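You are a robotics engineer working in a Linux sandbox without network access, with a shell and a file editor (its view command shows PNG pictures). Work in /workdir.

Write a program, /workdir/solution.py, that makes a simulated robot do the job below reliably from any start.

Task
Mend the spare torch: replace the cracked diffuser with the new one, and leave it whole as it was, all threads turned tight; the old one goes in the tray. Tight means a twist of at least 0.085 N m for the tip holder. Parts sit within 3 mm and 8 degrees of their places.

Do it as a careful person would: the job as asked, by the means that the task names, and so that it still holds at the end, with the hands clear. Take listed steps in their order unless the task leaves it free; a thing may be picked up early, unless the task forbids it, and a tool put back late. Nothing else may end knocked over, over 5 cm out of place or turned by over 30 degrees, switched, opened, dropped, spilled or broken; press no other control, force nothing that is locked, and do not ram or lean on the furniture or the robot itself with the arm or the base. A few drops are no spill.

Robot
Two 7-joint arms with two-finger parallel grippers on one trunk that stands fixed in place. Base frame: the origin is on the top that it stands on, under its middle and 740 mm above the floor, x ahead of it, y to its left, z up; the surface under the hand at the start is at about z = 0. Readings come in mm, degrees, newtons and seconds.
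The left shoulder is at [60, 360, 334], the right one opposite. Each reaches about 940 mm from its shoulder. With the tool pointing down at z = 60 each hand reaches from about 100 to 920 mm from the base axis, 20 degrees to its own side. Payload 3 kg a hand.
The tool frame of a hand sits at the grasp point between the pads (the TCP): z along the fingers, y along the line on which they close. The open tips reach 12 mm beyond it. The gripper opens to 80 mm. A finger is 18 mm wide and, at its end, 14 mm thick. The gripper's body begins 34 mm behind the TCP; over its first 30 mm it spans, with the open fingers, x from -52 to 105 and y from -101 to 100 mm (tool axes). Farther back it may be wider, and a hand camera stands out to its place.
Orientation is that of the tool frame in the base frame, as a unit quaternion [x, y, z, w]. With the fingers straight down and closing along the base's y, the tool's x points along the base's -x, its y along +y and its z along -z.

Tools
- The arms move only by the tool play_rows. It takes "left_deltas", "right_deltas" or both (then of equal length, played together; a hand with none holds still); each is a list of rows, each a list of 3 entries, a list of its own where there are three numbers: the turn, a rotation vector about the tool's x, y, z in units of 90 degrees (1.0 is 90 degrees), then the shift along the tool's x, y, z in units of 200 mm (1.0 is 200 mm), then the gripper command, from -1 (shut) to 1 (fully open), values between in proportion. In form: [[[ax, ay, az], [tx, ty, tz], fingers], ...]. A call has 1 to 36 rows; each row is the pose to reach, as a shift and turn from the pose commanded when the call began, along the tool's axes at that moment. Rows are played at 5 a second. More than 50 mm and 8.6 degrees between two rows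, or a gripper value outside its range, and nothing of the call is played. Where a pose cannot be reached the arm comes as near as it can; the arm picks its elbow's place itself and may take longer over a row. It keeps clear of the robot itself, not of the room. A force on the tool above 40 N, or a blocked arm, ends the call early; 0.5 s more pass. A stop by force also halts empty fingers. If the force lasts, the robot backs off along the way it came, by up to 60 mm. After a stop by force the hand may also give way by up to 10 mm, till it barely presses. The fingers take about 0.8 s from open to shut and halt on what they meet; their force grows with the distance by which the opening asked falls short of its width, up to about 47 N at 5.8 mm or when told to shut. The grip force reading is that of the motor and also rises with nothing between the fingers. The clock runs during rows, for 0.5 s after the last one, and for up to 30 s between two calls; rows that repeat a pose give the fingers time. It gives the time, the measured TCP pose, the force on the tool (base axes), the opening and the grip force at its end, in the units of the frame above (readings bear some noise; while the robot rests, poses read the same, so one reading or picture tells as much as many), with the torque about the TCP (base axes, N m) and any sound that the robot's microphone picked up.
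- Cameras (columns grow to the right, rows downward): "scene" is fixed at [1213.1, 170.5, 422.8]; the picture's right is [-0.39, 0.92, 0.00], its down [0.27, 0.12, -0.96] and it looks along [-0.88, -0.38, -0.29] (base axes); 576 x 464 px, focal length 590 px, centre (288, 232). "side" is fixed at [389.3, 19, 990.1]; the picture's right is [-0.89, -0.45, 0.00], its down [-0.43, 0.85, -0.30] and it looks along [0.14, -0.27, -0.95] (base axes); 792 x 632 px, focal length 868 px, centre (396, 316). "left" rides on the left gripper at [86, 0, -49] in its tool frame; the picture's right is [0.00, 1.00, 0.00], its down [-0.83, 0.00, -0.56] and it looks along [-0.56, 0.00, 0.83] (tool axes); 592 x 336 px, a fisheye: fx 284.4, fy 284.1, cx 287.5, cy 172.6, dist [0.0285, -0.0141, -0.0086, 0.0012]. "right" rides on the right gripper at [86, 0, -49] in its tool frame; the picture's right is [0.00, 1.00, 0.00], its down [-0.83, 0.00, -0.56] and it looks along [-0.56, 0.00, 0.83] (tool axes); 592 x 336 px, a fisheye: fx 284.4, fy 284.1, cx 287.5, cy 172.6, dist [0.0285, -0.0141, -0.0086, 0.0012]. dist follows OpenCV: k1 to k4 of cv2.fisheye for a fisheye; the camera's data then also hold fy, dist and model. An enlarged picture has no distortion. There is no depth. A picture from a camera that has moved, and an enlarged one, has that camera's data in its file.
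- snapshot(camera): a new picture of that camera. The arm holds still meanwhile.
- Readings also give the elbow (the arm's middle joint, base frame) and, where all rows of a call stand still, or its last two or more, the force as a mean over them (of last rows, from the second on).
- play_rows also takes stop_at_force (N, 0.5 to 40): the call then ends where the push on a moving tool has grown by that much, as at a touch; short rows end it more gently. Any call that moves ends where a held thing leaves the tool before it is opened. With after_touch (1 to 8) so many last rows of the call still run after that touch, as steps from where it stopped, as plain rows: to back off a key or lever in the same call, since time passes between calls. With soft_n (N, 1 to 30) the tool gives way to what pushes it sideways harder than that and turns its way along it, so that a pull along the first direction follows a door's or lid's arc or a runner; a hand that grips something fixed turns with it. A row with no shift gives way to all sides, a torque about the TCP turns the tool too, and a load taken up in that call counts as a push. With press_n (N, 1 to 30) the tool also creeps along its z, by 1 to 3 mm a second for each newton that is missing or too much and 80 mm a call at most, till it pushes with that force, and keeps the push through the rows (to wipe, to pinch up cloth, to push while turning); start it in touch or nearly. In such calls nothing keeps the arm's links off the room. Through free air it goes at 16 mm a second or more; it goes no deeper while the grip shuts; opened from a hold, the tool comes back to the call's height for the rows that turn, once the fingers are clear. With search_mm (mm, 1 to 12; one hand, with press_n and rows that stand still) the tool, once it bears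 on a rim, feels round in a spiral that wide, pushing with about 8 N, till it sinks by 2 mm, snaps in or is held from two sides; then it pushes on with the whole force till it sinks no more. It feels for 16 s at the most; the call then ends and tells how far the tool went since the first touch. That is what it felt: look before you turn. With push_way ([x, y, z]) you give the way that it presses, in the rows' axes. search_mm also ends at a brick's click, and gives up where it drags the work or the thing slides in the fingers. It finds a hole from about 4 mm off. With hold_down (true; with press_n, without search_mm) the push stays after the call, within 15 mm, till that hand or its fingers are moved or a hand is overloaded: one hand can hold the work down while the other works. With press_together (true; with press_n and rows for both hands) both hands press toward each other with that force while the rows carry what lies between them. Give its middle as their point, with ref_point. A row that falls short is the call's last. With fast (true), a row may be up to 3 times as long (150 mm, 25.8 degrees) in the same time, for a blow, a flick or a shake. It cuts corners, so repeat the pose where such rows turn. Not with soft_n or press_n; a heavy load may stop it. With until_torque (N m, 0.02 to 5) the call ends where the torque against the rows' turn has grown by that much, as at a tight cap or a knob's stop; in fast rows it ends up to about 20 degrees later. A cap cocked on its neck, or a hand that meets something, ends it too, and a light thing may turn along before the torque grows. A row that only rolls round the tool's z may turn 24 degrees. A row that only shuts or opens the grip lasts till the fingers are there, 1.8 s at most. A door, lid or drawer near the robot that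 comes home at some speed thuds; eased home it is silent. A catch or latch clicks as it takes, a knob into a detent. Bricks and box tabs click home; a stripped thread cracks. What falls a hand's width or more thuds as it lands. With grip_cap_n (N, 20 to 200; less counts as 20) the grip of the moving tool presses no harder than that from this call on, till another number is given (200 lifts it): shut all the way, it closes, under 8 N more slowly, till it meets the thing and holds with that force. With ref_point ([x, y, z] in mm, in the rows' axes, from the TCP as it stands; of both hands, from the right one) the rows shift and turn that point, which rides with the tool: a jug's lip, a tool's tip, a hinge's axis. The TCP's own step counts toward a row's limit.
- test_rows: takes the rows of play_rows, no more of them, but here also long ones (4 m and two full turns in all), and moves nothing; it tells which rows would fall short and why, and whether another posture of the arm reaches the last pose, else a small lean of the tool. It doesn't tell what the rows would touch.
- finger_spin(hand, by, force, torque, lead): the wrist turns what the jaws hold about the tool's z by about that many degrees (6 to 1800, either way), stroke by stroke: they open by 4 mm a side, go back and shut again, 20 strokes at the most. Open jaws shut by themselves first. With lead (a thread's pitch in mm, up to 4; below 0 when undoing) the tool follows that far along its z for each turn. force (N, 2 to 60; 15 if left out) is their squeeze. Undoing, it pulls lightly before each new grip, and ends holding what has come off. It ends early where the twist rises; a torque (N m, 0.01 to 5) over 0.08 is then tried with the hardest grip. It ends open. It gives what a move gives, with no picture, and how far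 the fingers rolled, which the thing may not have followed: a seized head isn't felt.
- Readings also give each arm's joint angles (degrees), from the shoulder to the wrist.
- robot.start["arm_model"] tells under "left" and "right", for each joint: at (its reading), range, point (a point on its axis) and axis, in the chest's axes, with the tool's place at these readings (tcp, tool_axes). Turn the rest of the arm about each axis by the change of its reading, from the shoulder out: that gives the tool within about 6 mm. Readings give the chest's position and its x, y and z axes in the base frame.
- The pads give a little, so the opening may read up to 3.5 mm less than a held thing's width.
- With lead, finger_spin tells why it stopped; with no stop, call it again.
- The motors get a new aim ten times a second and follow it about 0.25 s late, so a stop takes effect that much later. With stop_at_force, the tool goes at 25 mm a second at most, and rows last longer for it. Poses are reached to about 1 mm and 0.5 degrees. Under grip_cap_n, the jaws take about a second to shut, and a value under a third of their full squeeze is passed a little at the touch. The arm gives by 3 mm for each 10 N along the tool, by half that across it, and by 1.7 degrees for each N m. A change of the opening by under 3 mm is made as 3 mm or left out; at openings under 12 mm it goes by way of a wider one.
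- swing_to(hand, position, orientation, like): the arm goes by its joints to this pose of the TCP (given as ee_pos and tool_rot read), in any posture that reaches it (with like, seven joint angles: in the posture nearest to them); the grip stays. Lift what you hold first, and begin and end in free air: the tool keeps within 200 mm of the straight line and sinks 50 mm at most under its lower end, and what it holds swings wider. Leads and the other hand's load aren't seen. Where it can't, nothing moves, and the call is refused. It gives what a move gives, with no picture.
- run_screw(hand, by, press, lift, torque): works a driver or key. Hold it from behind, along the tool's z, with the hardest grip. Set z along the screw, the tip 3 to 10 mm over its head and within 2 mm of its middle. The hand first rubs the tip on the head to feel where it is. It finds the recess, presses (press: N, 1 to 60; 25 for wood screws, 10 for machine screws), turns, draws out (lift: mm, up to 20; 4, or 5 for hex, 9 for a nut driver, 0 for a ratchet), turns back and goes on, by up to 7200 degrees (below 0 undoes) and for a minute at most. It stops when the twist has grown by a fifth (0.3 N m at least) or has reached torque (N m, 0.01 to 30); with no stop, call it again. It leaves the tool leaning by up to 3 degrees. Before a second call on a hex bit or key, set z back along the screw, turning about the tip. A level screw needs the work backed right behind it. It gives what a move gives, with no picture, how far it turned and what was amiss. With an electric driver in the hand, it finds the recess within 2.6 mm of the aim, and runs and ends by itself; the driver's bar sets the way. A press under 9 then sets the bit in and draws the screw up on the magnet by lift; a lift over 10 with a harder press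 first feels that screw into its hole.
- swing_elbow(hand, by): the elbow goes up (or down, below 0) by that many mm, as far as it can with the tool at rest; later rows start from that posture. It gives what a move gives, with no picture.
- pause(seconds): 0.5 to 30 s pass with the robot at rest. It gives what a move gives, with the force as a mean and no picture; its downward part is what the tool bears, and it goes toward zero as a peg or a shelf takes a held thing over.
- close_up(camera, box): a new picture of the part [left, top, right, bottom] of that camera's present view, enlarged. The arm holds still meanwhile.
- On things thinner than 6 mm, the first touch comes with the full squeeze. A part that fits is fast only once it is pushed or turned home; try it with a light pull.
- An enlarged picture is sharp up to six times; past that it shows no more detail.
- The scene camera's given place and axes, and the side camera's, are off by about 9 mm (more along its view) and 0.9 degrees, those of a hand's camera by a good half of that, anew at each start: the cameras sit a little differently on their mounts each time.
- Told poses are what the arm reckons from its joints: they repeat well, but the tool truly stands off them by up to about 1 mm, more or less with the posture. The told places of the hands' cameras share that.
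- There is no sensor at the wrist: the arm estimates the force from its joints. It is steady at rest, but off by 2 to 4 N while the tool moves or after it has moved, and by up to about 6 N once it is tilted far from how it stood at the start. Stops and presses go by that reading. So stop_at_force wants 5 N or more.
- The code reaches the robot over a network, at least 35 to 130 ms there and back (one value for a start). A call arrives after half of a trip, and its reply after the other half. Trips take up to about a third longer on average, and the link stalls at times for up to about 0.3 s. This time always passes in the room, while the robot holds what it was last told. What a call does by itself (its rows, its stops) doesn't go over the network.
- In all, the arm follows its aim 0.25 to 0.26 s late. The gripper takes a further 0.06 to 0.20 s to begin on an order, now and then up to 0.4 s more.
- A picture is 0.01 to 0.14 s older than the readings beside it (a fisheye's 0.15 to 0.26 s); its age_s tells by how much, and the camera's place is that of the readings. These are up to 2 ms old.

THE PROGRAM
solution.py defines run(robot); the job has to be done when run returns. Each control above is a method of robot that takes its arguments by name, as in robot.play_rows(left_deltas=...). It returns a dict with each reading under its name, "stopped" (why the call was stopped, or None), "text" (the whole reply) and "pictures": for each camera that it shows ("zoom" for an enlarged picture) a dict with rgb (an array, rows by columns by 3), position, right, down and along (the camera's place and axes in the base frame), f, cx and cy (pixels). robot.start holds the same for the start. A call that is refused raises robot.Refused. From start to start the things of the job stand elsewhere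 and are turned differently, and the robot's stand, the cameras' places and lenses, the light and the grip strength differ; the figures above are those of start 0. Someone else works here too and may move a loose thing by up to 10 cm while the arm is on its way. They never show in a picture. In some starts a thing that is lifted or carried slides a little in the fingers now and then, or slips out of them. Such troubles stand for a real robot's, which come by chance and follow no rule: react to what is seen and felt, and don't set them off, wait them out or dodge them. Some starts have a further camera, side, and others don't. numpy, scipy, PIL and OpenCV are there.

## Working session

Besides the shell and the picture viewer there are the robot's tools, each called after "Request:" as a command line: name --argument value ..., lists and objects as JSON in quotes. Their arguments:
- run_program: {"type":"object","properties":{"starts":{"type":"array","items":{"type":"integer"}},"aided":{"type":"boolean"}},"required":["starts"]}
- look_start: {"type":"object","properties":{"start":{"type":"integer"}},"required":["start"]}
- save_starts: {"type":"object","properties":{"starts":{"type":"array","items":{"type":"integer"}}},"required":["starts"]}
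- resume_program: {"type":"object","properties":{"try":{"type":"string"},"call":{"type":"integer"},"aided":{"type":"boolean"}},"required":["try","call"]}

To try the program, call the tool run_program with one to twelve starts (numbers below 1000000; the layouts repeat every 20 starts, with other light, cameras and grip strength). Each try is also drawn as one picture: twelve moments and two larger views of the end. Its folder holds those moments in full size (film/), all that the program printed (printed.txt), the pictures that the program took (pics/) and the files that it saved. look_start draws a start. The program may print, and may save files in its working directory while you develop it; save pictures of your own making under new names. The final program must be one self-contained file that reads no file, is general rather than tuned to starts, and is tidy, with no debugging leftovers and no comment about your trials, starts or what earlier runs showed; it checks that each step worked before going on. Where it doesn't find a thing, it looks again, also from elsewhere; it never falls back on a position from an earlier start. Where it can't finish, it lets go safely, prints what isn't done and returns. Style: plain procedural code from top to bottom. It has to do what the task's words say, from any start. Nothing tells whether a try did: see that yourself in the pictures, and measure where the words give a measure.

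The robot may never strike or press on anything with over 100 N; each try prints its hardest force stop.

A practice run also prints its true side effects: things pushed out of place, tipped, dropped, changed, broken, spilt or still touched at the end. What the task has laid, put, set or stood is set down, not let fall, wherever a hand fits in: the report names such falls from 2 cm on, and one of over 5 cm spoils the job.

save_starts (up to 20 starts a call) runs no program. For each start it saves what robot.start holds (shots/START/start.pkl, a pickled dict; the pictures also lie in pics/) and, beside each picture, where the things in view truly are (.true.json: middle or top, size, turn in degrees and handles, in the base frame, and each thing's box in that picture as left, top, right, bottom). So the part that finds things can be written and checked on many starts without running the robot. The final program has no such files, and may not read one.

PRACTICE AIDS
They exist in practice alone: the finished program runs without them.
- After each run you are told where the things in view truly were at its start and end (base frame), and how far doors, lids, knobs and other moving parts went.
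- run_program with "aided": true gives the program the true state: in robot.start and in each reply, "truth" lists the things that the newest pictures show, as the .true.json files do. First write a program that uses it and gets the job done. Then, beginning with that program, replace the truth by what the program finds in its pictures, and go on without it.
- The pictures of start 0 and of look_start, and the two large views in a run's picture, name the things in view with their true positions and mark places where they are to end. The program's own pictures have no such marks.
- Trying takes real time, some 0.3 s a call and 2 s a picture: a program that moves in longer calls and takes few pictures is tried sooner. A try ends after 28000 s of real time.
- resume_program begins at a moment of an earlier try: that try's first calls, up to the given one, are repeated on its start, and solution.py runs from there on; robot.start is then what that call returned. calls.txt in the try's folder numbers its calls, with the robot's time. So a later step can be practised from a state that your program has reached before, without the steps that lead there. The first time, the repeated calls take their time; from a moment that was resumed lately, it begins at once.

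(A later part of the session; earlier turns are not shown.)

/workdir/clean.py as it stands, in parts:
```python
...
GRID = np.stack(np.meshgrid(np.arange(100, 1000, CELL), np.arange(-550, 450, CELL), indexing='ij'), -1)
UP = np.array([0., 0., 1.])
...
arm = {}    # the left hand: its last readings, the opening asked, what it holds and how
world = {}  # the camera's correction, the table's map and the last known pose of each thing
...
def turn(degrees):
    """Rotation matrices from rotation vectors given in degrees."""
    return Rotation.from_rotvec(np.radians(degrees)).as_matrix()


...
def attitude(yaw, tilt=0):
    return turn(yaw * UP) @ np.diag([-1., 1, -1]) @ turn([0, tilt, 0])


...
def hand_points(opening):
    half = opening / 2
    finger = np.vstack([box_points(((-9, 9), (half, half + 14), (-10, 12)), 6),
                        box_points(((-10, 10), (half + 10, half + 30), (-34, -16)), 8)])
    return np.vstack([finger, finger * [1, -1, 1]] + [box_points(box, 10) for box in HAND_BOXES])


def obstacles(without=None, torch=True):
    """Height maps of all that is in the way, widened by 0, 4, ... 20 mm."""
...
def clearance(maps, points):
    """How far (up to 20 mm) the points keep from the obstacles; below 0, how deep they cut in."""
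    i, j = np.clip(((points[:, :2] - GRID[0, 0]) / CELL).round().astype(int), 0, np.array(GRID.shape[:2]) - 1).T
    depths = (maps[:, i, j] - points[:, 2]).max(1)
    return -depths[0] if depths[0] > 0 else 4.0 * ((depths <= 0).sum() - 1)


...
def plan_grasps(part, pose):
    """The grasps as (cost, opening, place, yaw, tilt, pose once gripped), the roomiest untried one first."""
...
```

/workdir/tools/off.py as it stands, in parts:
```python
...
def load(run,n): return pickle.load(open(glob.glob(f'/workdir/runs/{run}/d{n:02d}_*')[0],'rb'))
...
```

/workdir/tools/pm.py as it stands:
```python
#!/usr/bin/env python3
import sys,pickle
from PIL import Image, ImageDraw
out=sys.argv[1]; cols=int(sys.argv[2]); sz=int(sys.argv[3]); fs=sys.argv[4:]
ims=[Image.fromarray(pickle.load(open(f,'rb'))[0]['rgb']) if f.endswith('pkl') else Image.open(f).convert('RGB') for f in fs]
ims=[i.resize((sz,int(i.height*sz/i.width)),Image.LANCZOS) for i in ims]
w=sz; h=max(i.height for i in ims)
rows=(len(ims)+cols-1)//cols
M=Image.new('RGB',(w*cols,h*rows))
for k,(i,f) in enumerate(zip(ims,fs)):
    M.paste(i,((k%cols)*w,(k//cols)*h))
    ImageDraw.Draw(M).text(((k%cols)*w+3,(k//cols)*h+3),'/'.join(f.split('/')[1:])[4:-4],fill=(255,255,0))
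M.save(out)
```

View /workdir/runs/021_start30/film.png

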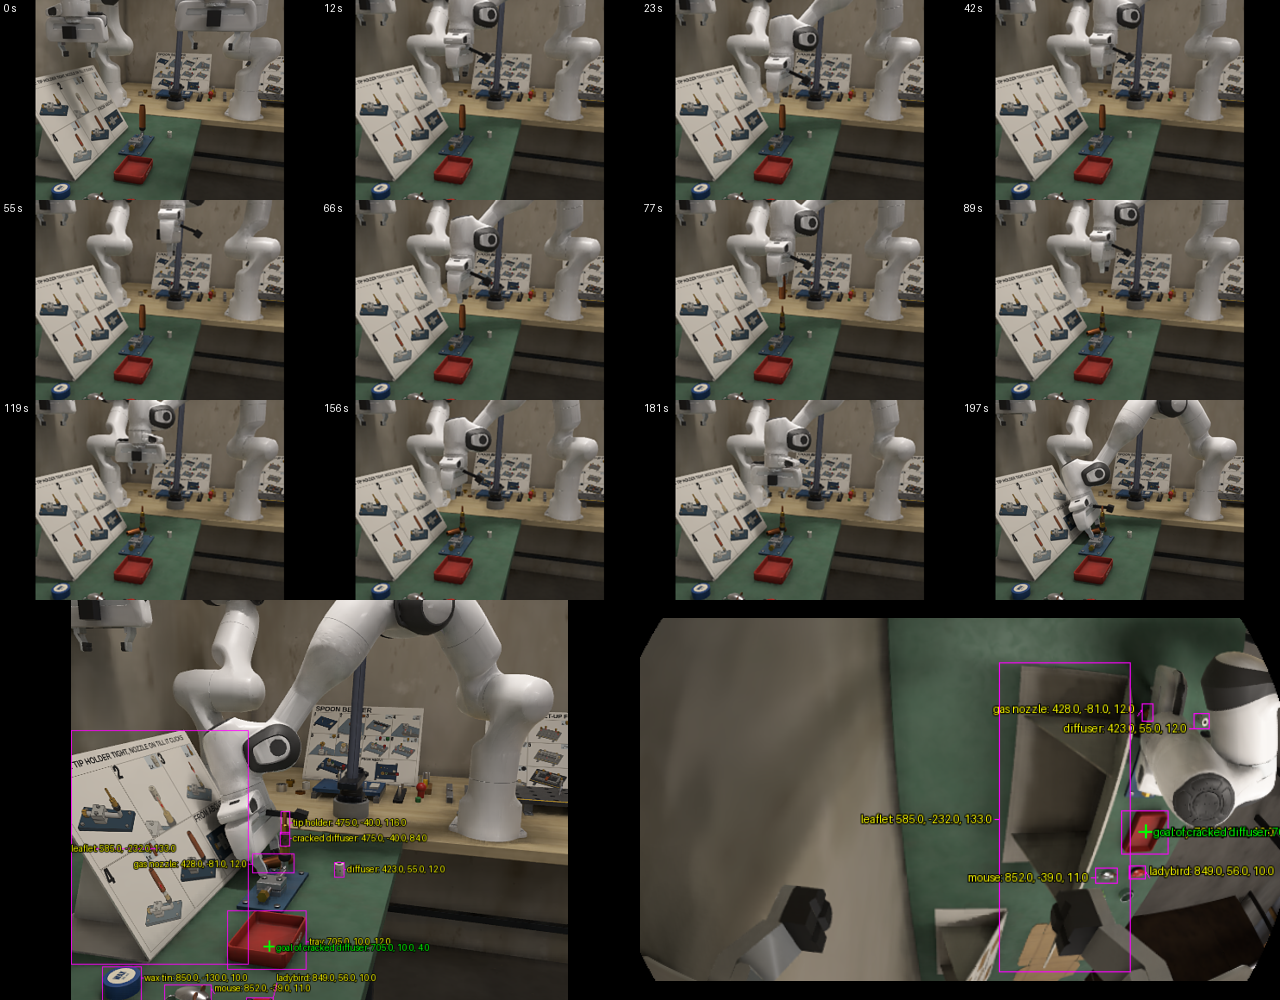

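View /workdir/start0/pics/000_scene.png

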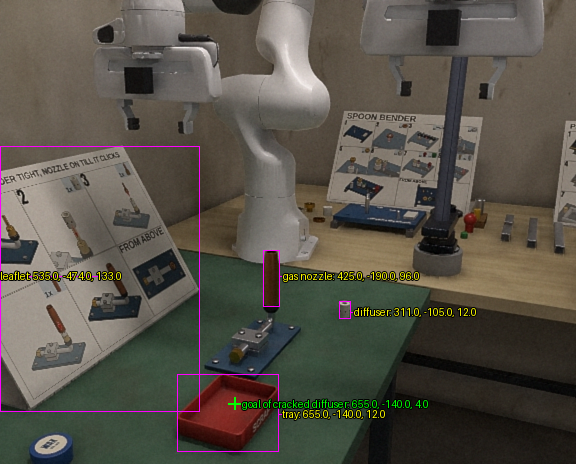

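```bash
cd /workdir; grep -n "^>\|^<\|test\|DROP" runs/021_start15/log.txt | cut -c1-220 | sed -n 8,90p
```

```text
35:< locate nozzle [ 425.13 -139.73   54.18] [0. 0. 1.]
36:> pick_up ['nozzle'] t=59.8 call=38
42:> look_in_hand [] t=73.0 call=43
44:< in hand [ 0.14 -0.22 59.42] lean -0.2 moved 0.5
45:> set_down [] t=73.0 call=45
46:  PRACTICE DROP of nozzle call 1 row 4/5
48:> recover [] t=79.0 call=46
51:> locate ['nozzle'] t=83.5 call=49
67:< locate nozzle [520.33  -2.18  11.31] [ 0.1  -0.99  0.01]
68:> put_on ['nozzle'] t=121.2 call=64
69:> locate ['nozzle'] t=121.2 call=64
77:< locate nozzle [520.42  -2.33  11.61] [ 0.1  -0.99  0.01]
78:> pick_up ['nozzle'] t=150.2 call=70
85:> look_in_hand [] t=173.7 call=77
88:< in hand [50.36 -0.28 -5.83] lean -99.9 moved 1.1
89:> insert [] t=173.7 call=79
90:> recover [] t=173.7 call=79
92:> look_in_hand [] t=181.5 call=81
95:< in hand [50.36 -0.26 -5.86] lean -99.9 moved 0.0
96:> insert [] t=181.5 call=83
97:> recover [] t=181.5 call=83
99:> look_in_hand [] t=189.3 call=85
102:< in hand [50.32 -0.23 -5.81] lean -99.9 moved 0.1
103:> set_down [] t=189.3 call=87
106:> look_in_hand [] t=196.5 call=89
109:< in hand [50.24 -0.22 -5.75] lean -99.9 moved 0.1
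111:> release [] t=204.5 call=92
115:> locate ['nozzle'] t=210.0 call=95
124:< locate nozzle [444.66  17.2   11.93] [ 0.   -1.    0.01]
125:> pick_up ['nozzle'] t=225.6 call=102
132:> look_in_hand [] t=248.2 call=109
135:< in hand [50.51 -0.17  0.78] lean -90.1 moved 0.5
136:> insert [] t=248.2 call=111
137:> recover [] t=248.2 call=111
139:> look_in_hand [] t=256.3 call=113
142:< in hand [50.49 -0.17  0.78] lean -90.1 moved 0.0
143:> insert [] t=256.3 call=115
144:> recover [] t=256.3 call=115
146:> look_in_hand [] t=264.5 call=117
149:< in hand [50.48 -0.14  0.77] lean -90.1 moved 0.0
150:> set_down [] t=264.5 call=119
153:> look_in_hand [] t=271.1 call=121
156:< in hand [50.5  -0.16  0.77] lean -90.1 moved 0.0
158:> release [] t=279.4 call=124
162:> locate ['nozzle'] t=285.2 call=127
171:< locate nozzle [444.91  17.63  10.81] [-0.   -1.    0.01]
172:> pick_up ['nozzle'] t=302.9 call=134
179:> look_in_hand [] t=329.1 call=141
182:< in hand [51.3  -0.04  1.27] lean -90.0 moved 2.0
183:> insert [] t=329.1 call=143
184:> recover [] t=329.1 call=143
186:> look_in_hand [] t=336.4 call=145
189:< in hand [51.26 -0.02  1.31] lean -90.0 moved 0.1
190:> insert [] t=336.4 call=147
191:> recover [] t=336.4 call=147
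193:> look_in_hand [] t=344.4 call=149
196:< in hand [51.26 -0.01  1.28] lean -90.0 moved 0.0
197:> set_down [] t=344.4 call=151
200:> look_in_hand [] t=350.8 call=153
203:< in hand [51.21 -0.02  1.32] lean -90.0 moved 0.1
205:> release [] t=358.8 call=156
209:> locate ['nozzle'] t=364.3 call=159
218:< locate nozzle [444.41  17.69  11.77] [-0.   -1.    0.01]
219:> pick_up ['nozzle'] t=380.9 call=166
226:> look_in_hand [] t=407.4 call=173
229:< in hand [50.72  0.07  0.67] lean -90.2 moved 1.0
230:> insert [] t=407.4 call=175
231:> recover [] t=407.4 call=175
233:> look_in_hand [] t=414.9 call=177
236:< in hand [50.66  0.07  0.7 ] lean -90.2 moved 0.1
237:> insert [] t=414.9 call=179
238:> recover [] t=414.9 call=179
240:> look_in_hand [] t=422.6 call=181
243:< in hand [50.66  0.09  0.68] lean -90.2 moved 0.0
244:> set_down [] t=422.6 call=183
247:> look_in_hand [] t=429.4 call=185
250:< in hand [50.52  0.04  0.71] lean -90.2 moved 0.1
252:> release [] t=437.5 call=188
256:> locate ['nozzle'] t=443.0 call=191
265:< locate nozzle [444.84  17.52  11.99] [-0.   -1.    0.01]
266:> pick_up ['nozzle'] t=459.8 call=198
273:> look_in_hand [] t=485.6 call=205
276:< in hand [50.81 -0.16  1.34] lean -89.8 moved 0.6
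```

```bash
cd /workdir; tail -32 runs/021_start9/log.txt | cut -c1-330; cat tools/mc2.py
```

```text
  #564 play_rows t=1462.0 p=[474.2, -33.2, 165.0] yaw=-92.2 z=[ -1.94 -49.6 ] F=[-0.1, -2.0, -2.3] Tz=0.07 o=39.9 g=0.1 q=[-18, 53, 44, 113, -116, -29, 38]   
> locate ['nozzle'] t=1462.0 call=564
  #565 play_rows t=1463.2 p=[474.1, -33.2, 175.7] yaw=-92.2 z=[ -1.7  -48.99] F=[-0.5, -4.4, -2.0] Tz=0.24 o=42.9 g=0.0 q=[-18, 50, 43, 114, -117, -30, 41]   
  #566 play_rows t=1464.9 p=[472.5, -36.6, 174.2] yaw=-90.8 z=[ -0.17 -31.01] F=[-0.4, -0.7, -0.8] Tz=0.12 o=42.9 g=0.0 q=[5, 38, 33, 98, -164, -33, 106]   ['left hand out of reach, approached as far as the arm can: row 5 (row 5: joint 5, 6 at its end (1 is at the shoulder); short by 2.0 mm and 3.0 degrees)']
   fit184 nozzle (0, 0, 7.5, 0, 0, 0) -> [473.52 -39.45  54.98] ax [0. 0.] spin 0.0 match 0.69 (0.4s)
   fit185 nozzle (3, 3, 13.5, 8, 8, 0) -> [473.93 -39.22  55.1 ] ax [-0.46  0.11] spin 60.0 match 0.96 (3.5s)
< locate nozzle [473.93 -39.22  55.1 ] [-0.01  0.    1.  ]
  #569 play_rows t=1471.0 p=[472.4, -36.4, 173.9] yaw=-90.8 z=[ -0.17 -30.88] F=[-1.2, -0.4, -1.4] Tz=0.19 o=58.7 g=0.0 q=[6, 38, 33, 98, -164, -33, 106]   
  #570 play_rows t=1471.7 p=[471.6, -35.9, 175.4] yaw=-90.9 z=[  0.23 -30.74] F=[-0.2, -0.9, -1.5] Tz=0.17 o=58.7 g=0.1 q=[6, 37, 33, 99, -164, -33, 106]   ['left hand out of reach, approached as far as the arm can: row 1 (row 1: joint 5, 6 at its end (1 is at the shoulder); short by 12.0 mm and 3.0 degrees)']
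> recover [] t=1471.7 call=570
  #572 play_rows t=1474.2 p=[471.6, -35.9, 175.4] yaw=-90.9 z=[  0.23 -30.74] F=[-0.2, -1.0, -1.5] Tz=0.17 o=58.7 g=0.0 q=[6, 37, 33, 99, -164, -33, 106]   
  #573 play_rows t=1475.3 p=[470.3, -35.3, 186.0] yaw=-90.3 z=[  0.77 -31.08] F=[-1.0, -2.7, -1.9] Tz=0.17 o=58.7 g=0.1 q=[5, 35, 33, 100, -163, -33, 106]   ['left hand out of reach, approached as far as the arm can: row 3 (row 3: joint 5, 6 at its end (1 is at the shoulder); short by 7.0 mm and 1.0 degrees)']
  #574 play_rows t=1476.7 p=[470.3, -35.3, 185.9] yaw=-90.3 z=[  0.77 -31.08] F=[-1.1, -2.7, -1.9] Tz=0.18 o=74.9 g=0.1 q=[5, 35, 33, 100, -163, -33, 106]   
  #575 play_rows t=1477.5 p=[469.2, -36.1, 186.8] yaw=-90.3 z=[  0.99 -30.6 ] F=[-1.0, -1.8, -0.5] Tz=0.3 o=74.9 g=0.2 q=[6, 35, 32, 100, -163, -33, 107]   ['left hand out of reach, approached as far as the arm can: row 1 (row 1: joint 5, 6 at its end (1 is at the shoulder); short by 13.0 mm and 4.0 degrees)']
> recover [] t=1477.5 call=575
  #577 play_rows t=1480.0 p=[469.3, -36.0, 186.8] yaw=-90.3 z=[  0.99 -30.6 ] F=[-0.9, -1.8, -0.5] Tz=0.31 o=74.9 g=0.0 q=[6, 35, 32, 100, -163, -33, 107]   
  #578 play_rows t=1481.1 p=[468.3, -35.0, 197.7] yaw=-89.8 z=[  1.41 -31.01] F=[-0.8, -1.6, -2.1] Tz=-0.07 o=74.9 g=0.1 q=[5, 33, 33, 100, -162, -33, 107]   ['left hand out of reach, approached as far as the arm can: row 3 (row 3: joint 5, 6 at its end (1 is at the shoulder); short by 7.0 mm and 1.0 degrees)']
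  #579 play_rows t=1482.3 p=[467.7, -35.2, 197.6] yaw=-89.8 z=[  1.41 -31.01] F=[-0.5, -1.6, -1.6] Tz=-0.04 o=79.9 g=0.1 q=[6, 33, 33, 101, -162, -33, 107]   
  #580 play_rows t=1483.1 p=[466.8, -34.7, 199.0] yaw=-89.8 z=[  1.75 -30.82] F=[-1.4, -2.3, -1.5] Tz=0.06 o=79.9 g=0.0 q=[6, 33, 33, 101, -162, -33, 107]   ['left hand out of reach, approached as far as the arm can: row 1 (row 1: joint 5, 6 at its end (1 is at the shoulder); short by 14.0 mm and 5.0 degrees)']
> recover [] t=1483.1 call=580
  #582 play_rows t=1485.6 p=[466.8, -34.6, 199.0] yaw=-89.8 z=[  1.75 -30.82] F=[-1.5, -2.3, -1.6] Tz=0.07 o=79.9 g=0.1 q=[6, 33, 33, 101, -162, -33, 107]   
  #583 play_rows t=1486.8 p=[465.9, -34.9, 209.8] yaw=-89.3 z=[  2.2  -31.24] F=[0.3, -0.9, -2.2] Tz=-0.09 o=79.9 g=0.0 q=[5, 31, 33, 102, -161, -33, 107]   ['left hand out of reach, approached as far as the arm can: row 3 (row 3: joint 5, 6 at its end (1 is at the shoulder); short by 8.0 mm and 1.0 degrees)']
  #584 play_rows t=1487.7 p=[465.8, -35.0, 209.7] yaw=-89.3 z=[  2.2  -31.24] F=[0.3, -1.0, -2.2] Tz=-0.06 o=79.9 g=0.2 q=[5, 31, 33, 102, -161, -33, 107]   
  #585 play_rows t=1488.5 p=[464.3, -34.5, 210.5] yaw=-89.5 z=[  2.37 -30.59] F=[0.1, -0.9, -2.2] Tz=-0.19 o=79.9 g=0.0 q=[6, 31, 32, 102, -162, -33, 108]   ['left hand out of reach, approached as far as the arm can: row 1 (row 1: joint 5, 6 at its end (1 is at the shoulder); short by 12.0 mm and 5.0 degrees)']
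> recover [] t=1488.5 call=585
  #587 play_rows t=1491.0 p=[464.5, -34.5, 210.5] yaw=-89.3 z=[  2.49 -30.65] F=[0.1, -0.9, -2.2] Tz=-0.2 o=79.9 g=0.0 q=[6, 31, 32, 102, -162, -33, 108]   
  #588 play_rows t=1492.1 p=[463.3, -34.1, 220.4] yaw=-88.8 z=[  2.83 -30.99] F=[1.2, -2.0, -2.1] Tz=-0.07 o=79.9 g=0.0 q=[4, 30, 35, 102, -164, -33, 110]   ['left hand out of reach, approached as far as the arm can: row 3 (row 3: joint 5, 6 at its end (1 is at the shoulder); short by 8.0 mm and 1.0 degrees)']
  #589 play_rows t=1493.1 p=[463.3, -34.2, 220.4] yaw=-88.8 z=[  2.83 -30.99] F=[1.2, -2.0, -2.1] Tz=-0.07 o=79.9 g=0.1 q=[4, 30, 35, 102, -164, -33, 110]   
  #590 play_rows t=1493.8 p=[463.3, -34.2, 220.4] yaw=-88.8 z=[  2.83 -30.99] F=[1.2, -2.0, -2.0] Tz=-0.04 o=79.9 g=0.0 q=[4, 30, 35, 102, -164, -33, 110]   ['left hand out of reach, approached as far as the arm can: row 1 (row 1: joint 5, 6 at its end (1 is at the shoulder); short by 13.0 mm and 6.0 degrees)']
> recover [] t=1493.8 call=590
  #592 play_rows t=1496.3 p=[463.3, -34.2, 220.4] yaw=-88.8 z=[  2.83 -30.99] F=[1.2, -2.0, -2.1] Tz=-0.04 o=79.9 g=0.0 q=[4, 30, 35, 102, -164, -33, 110]   
  #593 play_rows t=1497.5 p=[461.4, -33.9, 231.0] yaw=-88.2 z=[  3.78 -31.19] F=[1.4, -1.8, -1.9] Tz=0.02 o=79.9 g=0.1 q=[3, 28, 36, 103, -163, -33, 110]   ['left hand out of reach, approached as far as the arm can: row 3 (row 3: joint 5, 6 at its end (1 is at the shoulder); short by 8.0 mm and 1.0 degrees)']
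import pickle,time,sys
exec(open('/workdir/clean.py').read())
np.set_printoptions(precision=1,suppress=True,linewidth=200)
rng=np.random.default_rng(0); arm.update(holds=None)
from collections import Counter
C=Counter(); t0=time.time(); ims=[]
for s in (30,5,9,0,8,11):
    world.update(pickle.load(open(f'/workdir/runs/020_start{s}/world.pkl','rb'))); world['tried']=[]
    import glob; vs=[pickle.load(open(g,'rb')) for g in sorted(glob.glob(f'/workdir/runs/020_start{s}/f*_wide.pkl'))[1:3]]
    world['free'],world['heights']=map_table(vs,world['plate'],world['torch'],world['tray'])
    T=world['torch']; part='nozzle'; f=PARTS[part]
    world['poses']={'nozzle':None,'holder':(np.array([*T,96]),np.eye(3)),'old':None,'new':None}
    H=obstacles(); n=0
    im=cv2.resize(cv2.applyColorMap(np.clip(H[0],0,255).astype(np.uint8),cv2.COLORMAP_BONE),None,fx=2,fy=2); 
    px=lambda p:(int(p[1]-GRID[0,0,1]),int(p[0]-GRID[0,0,0]))
    while n<40:
        c=T+[-60,-10]+rng.normal(0,70,2); h=rng.uniform(0,360); fl=floor_at(c)
        fr=turn(h*UP)@turn([0,-90,0]); foot=np.array([*c,fl+f['radius']])-f['length']/2*fr[:,2]
        pts=np.array([foot+k*fr[:,2]+f['radius']*turn(b*UP)[:,0]*0.6 for k in np.linspace(0,f['length'],5) for b in range(0,360,60)]); pts[:,2]=fl+2
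        if clearance(H,pts)<0: continue
        n+=1
        p=plan_grasps(part,(foot,fr))[0]; room=clearance(H,hand_points(p[1])@attitude(p[3],p[4]).T+p[2]+0.1*UP)
        skew=abs(np.degrees(np.arccos(np.clip(abs(p[5][1][:,2]@fr[:,2]),0,1))))>5
        lean=lean_in_hand(p[5][1][:,2]@attitude(p[3],p[4]))
        k='blocked' if room<0 else 'skew' if skew else 'plain'; C[k]+=1; C['regrasp']+=abs(lean)>93
        cv2.line(im,px(foot),px(foot+84*fr[:,2]),{'blocked':(0,0,255),'skew':(0,255,255),'plain':(0,200,0)}[k],2)
        if room<0: cv2.putText(im,str(round(room)),px(c),0,0.5,(255,255,255),1)
    ims.append(im[50:550,220:720])
print(dict(C),'%.1fs'%((time.time()-t0)/240))
cv2.imwrite('/tmp/a.png',np.vstack([np.hstack(ims[:3]),np.hstack(ims[3:])]))
```

```bash
cd /workdir; python - <<'E'
import pickle,re,glob,numpy as np
s=pickle.load(open('shots/0/start.pkl','rb'))
m=s['arm_model']['left']
print(m if not isinstance(m,dict) else {k:(v if k!='joints' else '') for k,v in m.items()})
if isinstance(m,dict) and 'joints' in m:
    for j in m['joints']: print(j)
for f in sorted(glob.glob('runs/0[12]*/log.txt')):
    rows=[]
    for l in open(f):
        r=re.search(r'#(\d+) play_rows.* p=\[(.*?)\] yaw=(\S+) z=\[(.*?)\].* q=\[(.*?)\]',l)
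        if r:
            q=eval(r[5]); rows.append((q[5],r[1],r[2],r[3],r[4],q,'out of reach' in l))
    if rows:
        lo=min(rows); n=sum(r[-1] for r in rows)
        if lo[0]<30 or n: print(f,lo,n)
E
```

```text
{'at': [30.21, -7.09, 5.25, 117.72, 0.69, 69.33, 35.17], 'range': [[-164.0, 164.0], [-99.0, 99.0], [-164.0, 164.0], [6.0, 174.0], [-164.0, 164.0], [-33.0, 179.0], [-209.0, 119.0]], 'point': [[60.0, 360.0, 0.0], [60.0, 360.0, 0.0], [26.3, 379.6, 313.6], [93.0, 332.1, 323.8], [409.9, 107.5, 265.5], [409.9, 107.5, 265.5], [481.8, 56.8, 158.5]], 'axis': [[0.0, 0.0, -1.0], [0.5032, 0.8642, 0.0], [0.1066, -0.0621, -0.9924], [0.5795, 0.8149, 0.0113], [-0.7648, 0.5391, 0.3528], [0.5761, 0.8174, 0.0], [-0.0002, 0.0001, 1.0]], 'slides': [False, False, False, False, False, False, False], 'tcp': [481.8, 56.8, 58.5], 'tool_axes': [[-1.0, 0.0001, -0.0002], [0.0001, 1.0, -0.0001], [0.0002, -0.0001, -1.0]]}
runs/014_start0/log.txt (20, '132', '311.0, -104.5, 21.4', '-90.2', '-0.41 -0.08', (50, 32, 9, 129, -13, 20, -19), False) 0
runs/014_start1/log.txt (17, '118', '292.2, -86.1, 21.0', '-89.8', '-0.16 -0.  ', (61, 29, 1, 134, -2, 17, -26), False) 0
runs/014_start2/log.txt (16, '118', '374.5, -24.3, 21.1', '-89.8', '0.32 0.32', (55, 28, -3, 136, 4, 16, -42), False) 0
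runs/014_start3/log.txt (13, '76', '424.6, 77.5, 15.3', '-90.4', ' 0.06 -4.62', (56, 28, -12, 140, 45, 13, -89), False) 0
runs/015_start0/log.txt (20, '126', '310.2, -104.2, 21.5', '-90.0', '0. 0.', (53, 31, 7, 129, -11, 20, -20), False) 0
runs/015_start10/log.txt (14, '118', '423.3, 56.2, 20.4', '-90.2', '0. 0.', (46, 26, -5, 140, 9, 14, -57), False) 0
runs/015_start4/log.txt (16, '150', '423.9, 25.7, 13.8', '-89.7', '-0.08  0.08', (51, 29, -6, 135, 11, 16, -55), False) 0
runs/015_start5/log.txt (15, '118', '394.3, 12.7, 21.0', '-89.6', '-0.    0.16', (48, 27, -2, 138, 3, 15, -45), False) 0
runs/015_start6/log.txt (10, '119', '392.1, 81.8, 21.0', '-89.8', ' 0.24 -0.24', (51, 23, -8, 147, 18, 10, -63), False) 0
runs/015_start7/log.txt (16, '146', '317.2, -70.8, 14.2', '-60.5', '-0.06 -0.1 ', (66, 30, -6, 134, 11, 16, -9), False) 0
runs/015_start8/log.txt (-24, '612', '321.7, 17.2, 90.5', '-89.9', '  0.09 -21.1 ', (47, 22, -14, 139, -105, -24, 54), False) 0
runs/015_start9/log.txt (14, '119', '473.1, 109.1, 20.8', '-89.8', ' 0.57 -0.08', (39, 27, -6, 138, 10, 14, -66), False) 0
runs/016_start1/log.txt (17, '163', '291.5, -86.3, 21.4', '-120.0', ' 0.07 -0.36', (70, 29, -6, 134, 11, 17, -65), False) 0
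runs/016_start11/log.txt (11, '125', '351.1, 44.7, 21.6', '-90.4', ' 0.32 -0.  ', (64, 24, -12, 147, 26, 11, -62), False) 0
runs/016_start12/log.txt (18, '196', '444.4, 23.7, 14.3', '-90.9', '0.08 0.08', (56, 32, -12, 132, 20, 18, -64), False) 0
runs/016_start13/log.txt (15, '136', '442.7, 57.4, 20.8', '-90.2', ' 0.24 -0.08', (44, 28, -4, 137, 7, 15, -57), False) 0
runs/016_start2/log.txt (-26, '274', '424.4, -80.7, 110.4', '-89.3', '  0.76 -48.91', (-13, 56, 43, 131, -62, -26, -17), False) 0
runs/016_start3/log.txt (14, '192', '315.8, -41.3, 13.9', '-135.6', '0.13 0.3 ', (70, 28, -10, 138, 18, 14, -91), False) 0
runs/016_start4/log.txt (-19, '306', '424.2, -86.8, 112.7', '-89.8', '  0.25 -53.63', (-29, 79, 58, 136, -42, -19, -57), False) 0
runs/016_start8/log.txt (17, '118', '436.7, 34.6, 20.6', '-105.0', '-0.09 -0.07', (51, 29, -8, 135, 14, 17, -74), False) 0
runs/017_start14/log.txt (16, '178', '426.6, 26.4, 13.7', '-89.5', '0. 0.', (56, 30, -10, 135, 19, 16, -61), False) 0
runs/017_start15/log.txt (10, '79', '302.3, -46.3, 15.7', '-89.8', '-0.08 -3.  ', (67, 27, -5, 140, 20, 10, -47), False) 0
runs/017_start16/log.txt (17, '147', '317.3, -85.6, 13.5', '-135.0', '-0.17 -0.19', (57, 31, 2, 132, -4, 17, -72), False) 0
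runs/017_start17/log.txt (9, '119', '270.3, -4.2, 21.5', '-90.0', '-0.08  0.24', (61, 22, -1, 150, 2, 9, -31), False) 0
runs/017_start18/log.txt (23, '165', '423.9, -73.2, 13.6', '-90.3', '-0.16  0.16', (48, 36, 2, 121, -3, 23, -38), False) 0
runs/017_start19/log.txt (17, '147', '368.7, -41.4, 13.7', '-135.2', '-0.04  0.11', (53, 30, -1, 133, 1, 17, -83), False) 0
runs/017_start4/log.txt (16, '147', '424.4, 24.5, 14.4', '-89.5', '-0.08 -0.08', (48, 29, -4, 135, 8, 16, -53), False) 0
runs/017_start8/log.txt (17, '133', '436.4, 34.9, 21.2', '-105.0', '-0.05  0.25', (51, 29, -8, 135, 13, 17, -74), False) 0
runs/019_start20/log.txt (20, '118', '310.3, -104.5, 21.1', '-90.0', '-0.08  0.08', (51, 32, 9, 129, -13, 20, -19), False) 0
runs/019_start23/log.txt (20, '50', '318.6, -41.0, 60.0', '-135.3', '0.21 0.09', (39, 21, 16, 140, -17, 20, -66), False) 0
runs/019_start30/log.txt (15, '119', '423.4, 55.3, 20.7', '-89.5', '-0.16  0.49', (48, 27, -7, 139, 11, 15, -57), False) 0
runs/020_start0/log.txt (37, '47', '385.2, -66.4, 164.9', '-90.2', ' 0.41 -0.08', (47, 12, 6, 130, -3, 37, -36), False) 17
runs/020_start11/log.txt (-19, '446', '425.8, -36.6, 112.3', '-89.8', ' -0.4  -49.79', (-28, 62, 49, 134, -74, -19, -16), False) 0
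runs/020_start5/log.txt (9, '186', '285.2, -4.1, 64.7', '-88.7', '  0.39 -19.78', (73, 16, -7, 146, 97, 9, -117), False) 0
runs/020_start8/log.txt (18, '309', '325.3, -76.5, 15.0', '34.2', '8.54 5.26', (77, 32, -16, 132, -5, 18, 103), False) 0
runs/020_start9/log.txt (31, '111', '207.3, -5.6, 164.8', '-89.5', '-0.24 -0.08', (39, -9, 31, 157, 10, 31, -28), False) 16
runs/021_start0/log.txt (34, '92', '423.9, -316.4, 15.6', '74.8', ' -5.47 -18.83', (66, 60, -8, 76, 38, 34, 109), False) 8
runs/021_start11/log.txt (-20, '366', '298.5, -36.7, 15.7', '-74.4', '  5.45 -18.75', (30, 34, 32, 148, 34, -20, -54), False) 0
runs/021_start15/log.txt (11, '92', '444.8, -33.1, 15.3', '-89.7', '  0.18 -10.01', (34, 34, 10, 129, 8, 11, -55), False) 0
runs/021_start5/log.txt (3, '156', '285.8, -79.6, 15.7', '-90.0', '-0.08 -9.44', (43, 31, 14, 139, -24, 3, -12), False) 0
runs/021_start9/log.txt (-33, '552', '475.3, -35.4, 199.2', '-90.2', ' -0.22 -49.38', (-15, 44, 40, 117, -107, -33, 37), False) 11
```

```bash
cd /workdir; cat > tools/mc3.py <<'E'
import pickle,sys,glob
exec(open('/workdir/clean.py').read())
arm.update(holds=None); ims=[]
for s,c,ax in ((30,(428,-81),(0.79,-0.62)),(9,(408,-129),(1,0))):
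    world.update(pickle.load(open(f'/workdir/runs/021_start{s}/world.pkl','rb'))); world['tried']=[]
    T=world['torch']; world['poses']={'nozzle':None,'holder':(np.array([*T,96]),np.eye(3)),'old':None,'new':None}
    H=obstacles()
    im=cv2.resize(cv2.applyColorMap(np.clip(H[0]*2,0,255).astype(np.uint8),cv2.COLORMAP_BONE),None,fx=2,fy=2)
    px=lambda p:(int(p[1]-GRID[0,0,1]),int(p[0]-GRID[0,0,0]))
    c=np.array(c,float); ax=np.array(ax,float)
    cv2.line(im,px(c-30*ax),px(c+30*ax),(0,128,255),25)
    fr=turn(np.degrees(np.arctan2(ax[1],ax[0]))*UP)@turn([0,90,0]); foot=np.array([*c,12.5])-42*fr[:,2]
    p=plan_grasps('nozzle',(foot,fr))[0]; P=hand_points(p[1])@attitude(p[3],p[4]).T+p[2]
    print(p[:5],clearance(H,P+0.1*UP))
    for q in P[P[:,2]<80]: cv2.circle(im,px(q),1,(0,255,0),-1)
    ims.append(im[100:650,200:720])
cv2.imwrite('/tmp/a.png',np.hstack(ims))
E
python tools/mc3.py; ls runs/021_start30/f*.jpg | tail -5;  python tools/pm.py /tmp/b.png 2 600 $(ls runs/021_start30/f*wide.jpg | tail -2) $(ls runs/021_start9/f*wide.jpg | tail -2)
```

```text
(np.float64(68.8), 67, array([434.29331003, -85.93905344,  15.85449274]), np.float64(-73.12518197129577), 20) -8.399999999999999
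(np.float64(121.262828374158), 80, array([ 416.        , -129.        ,   16.39230485]), np.float64(48.0), 30) -60.26282837415801
runs/021_start30/f025_nozzle.jpg
runs/021_start30/f026_nozzle.jpg
runs/021_start30/f027_nozzle.jpg
runs/021_start30/f028_nozzle.jpg
runs/021_start30/f029_nozzle.jpg
```

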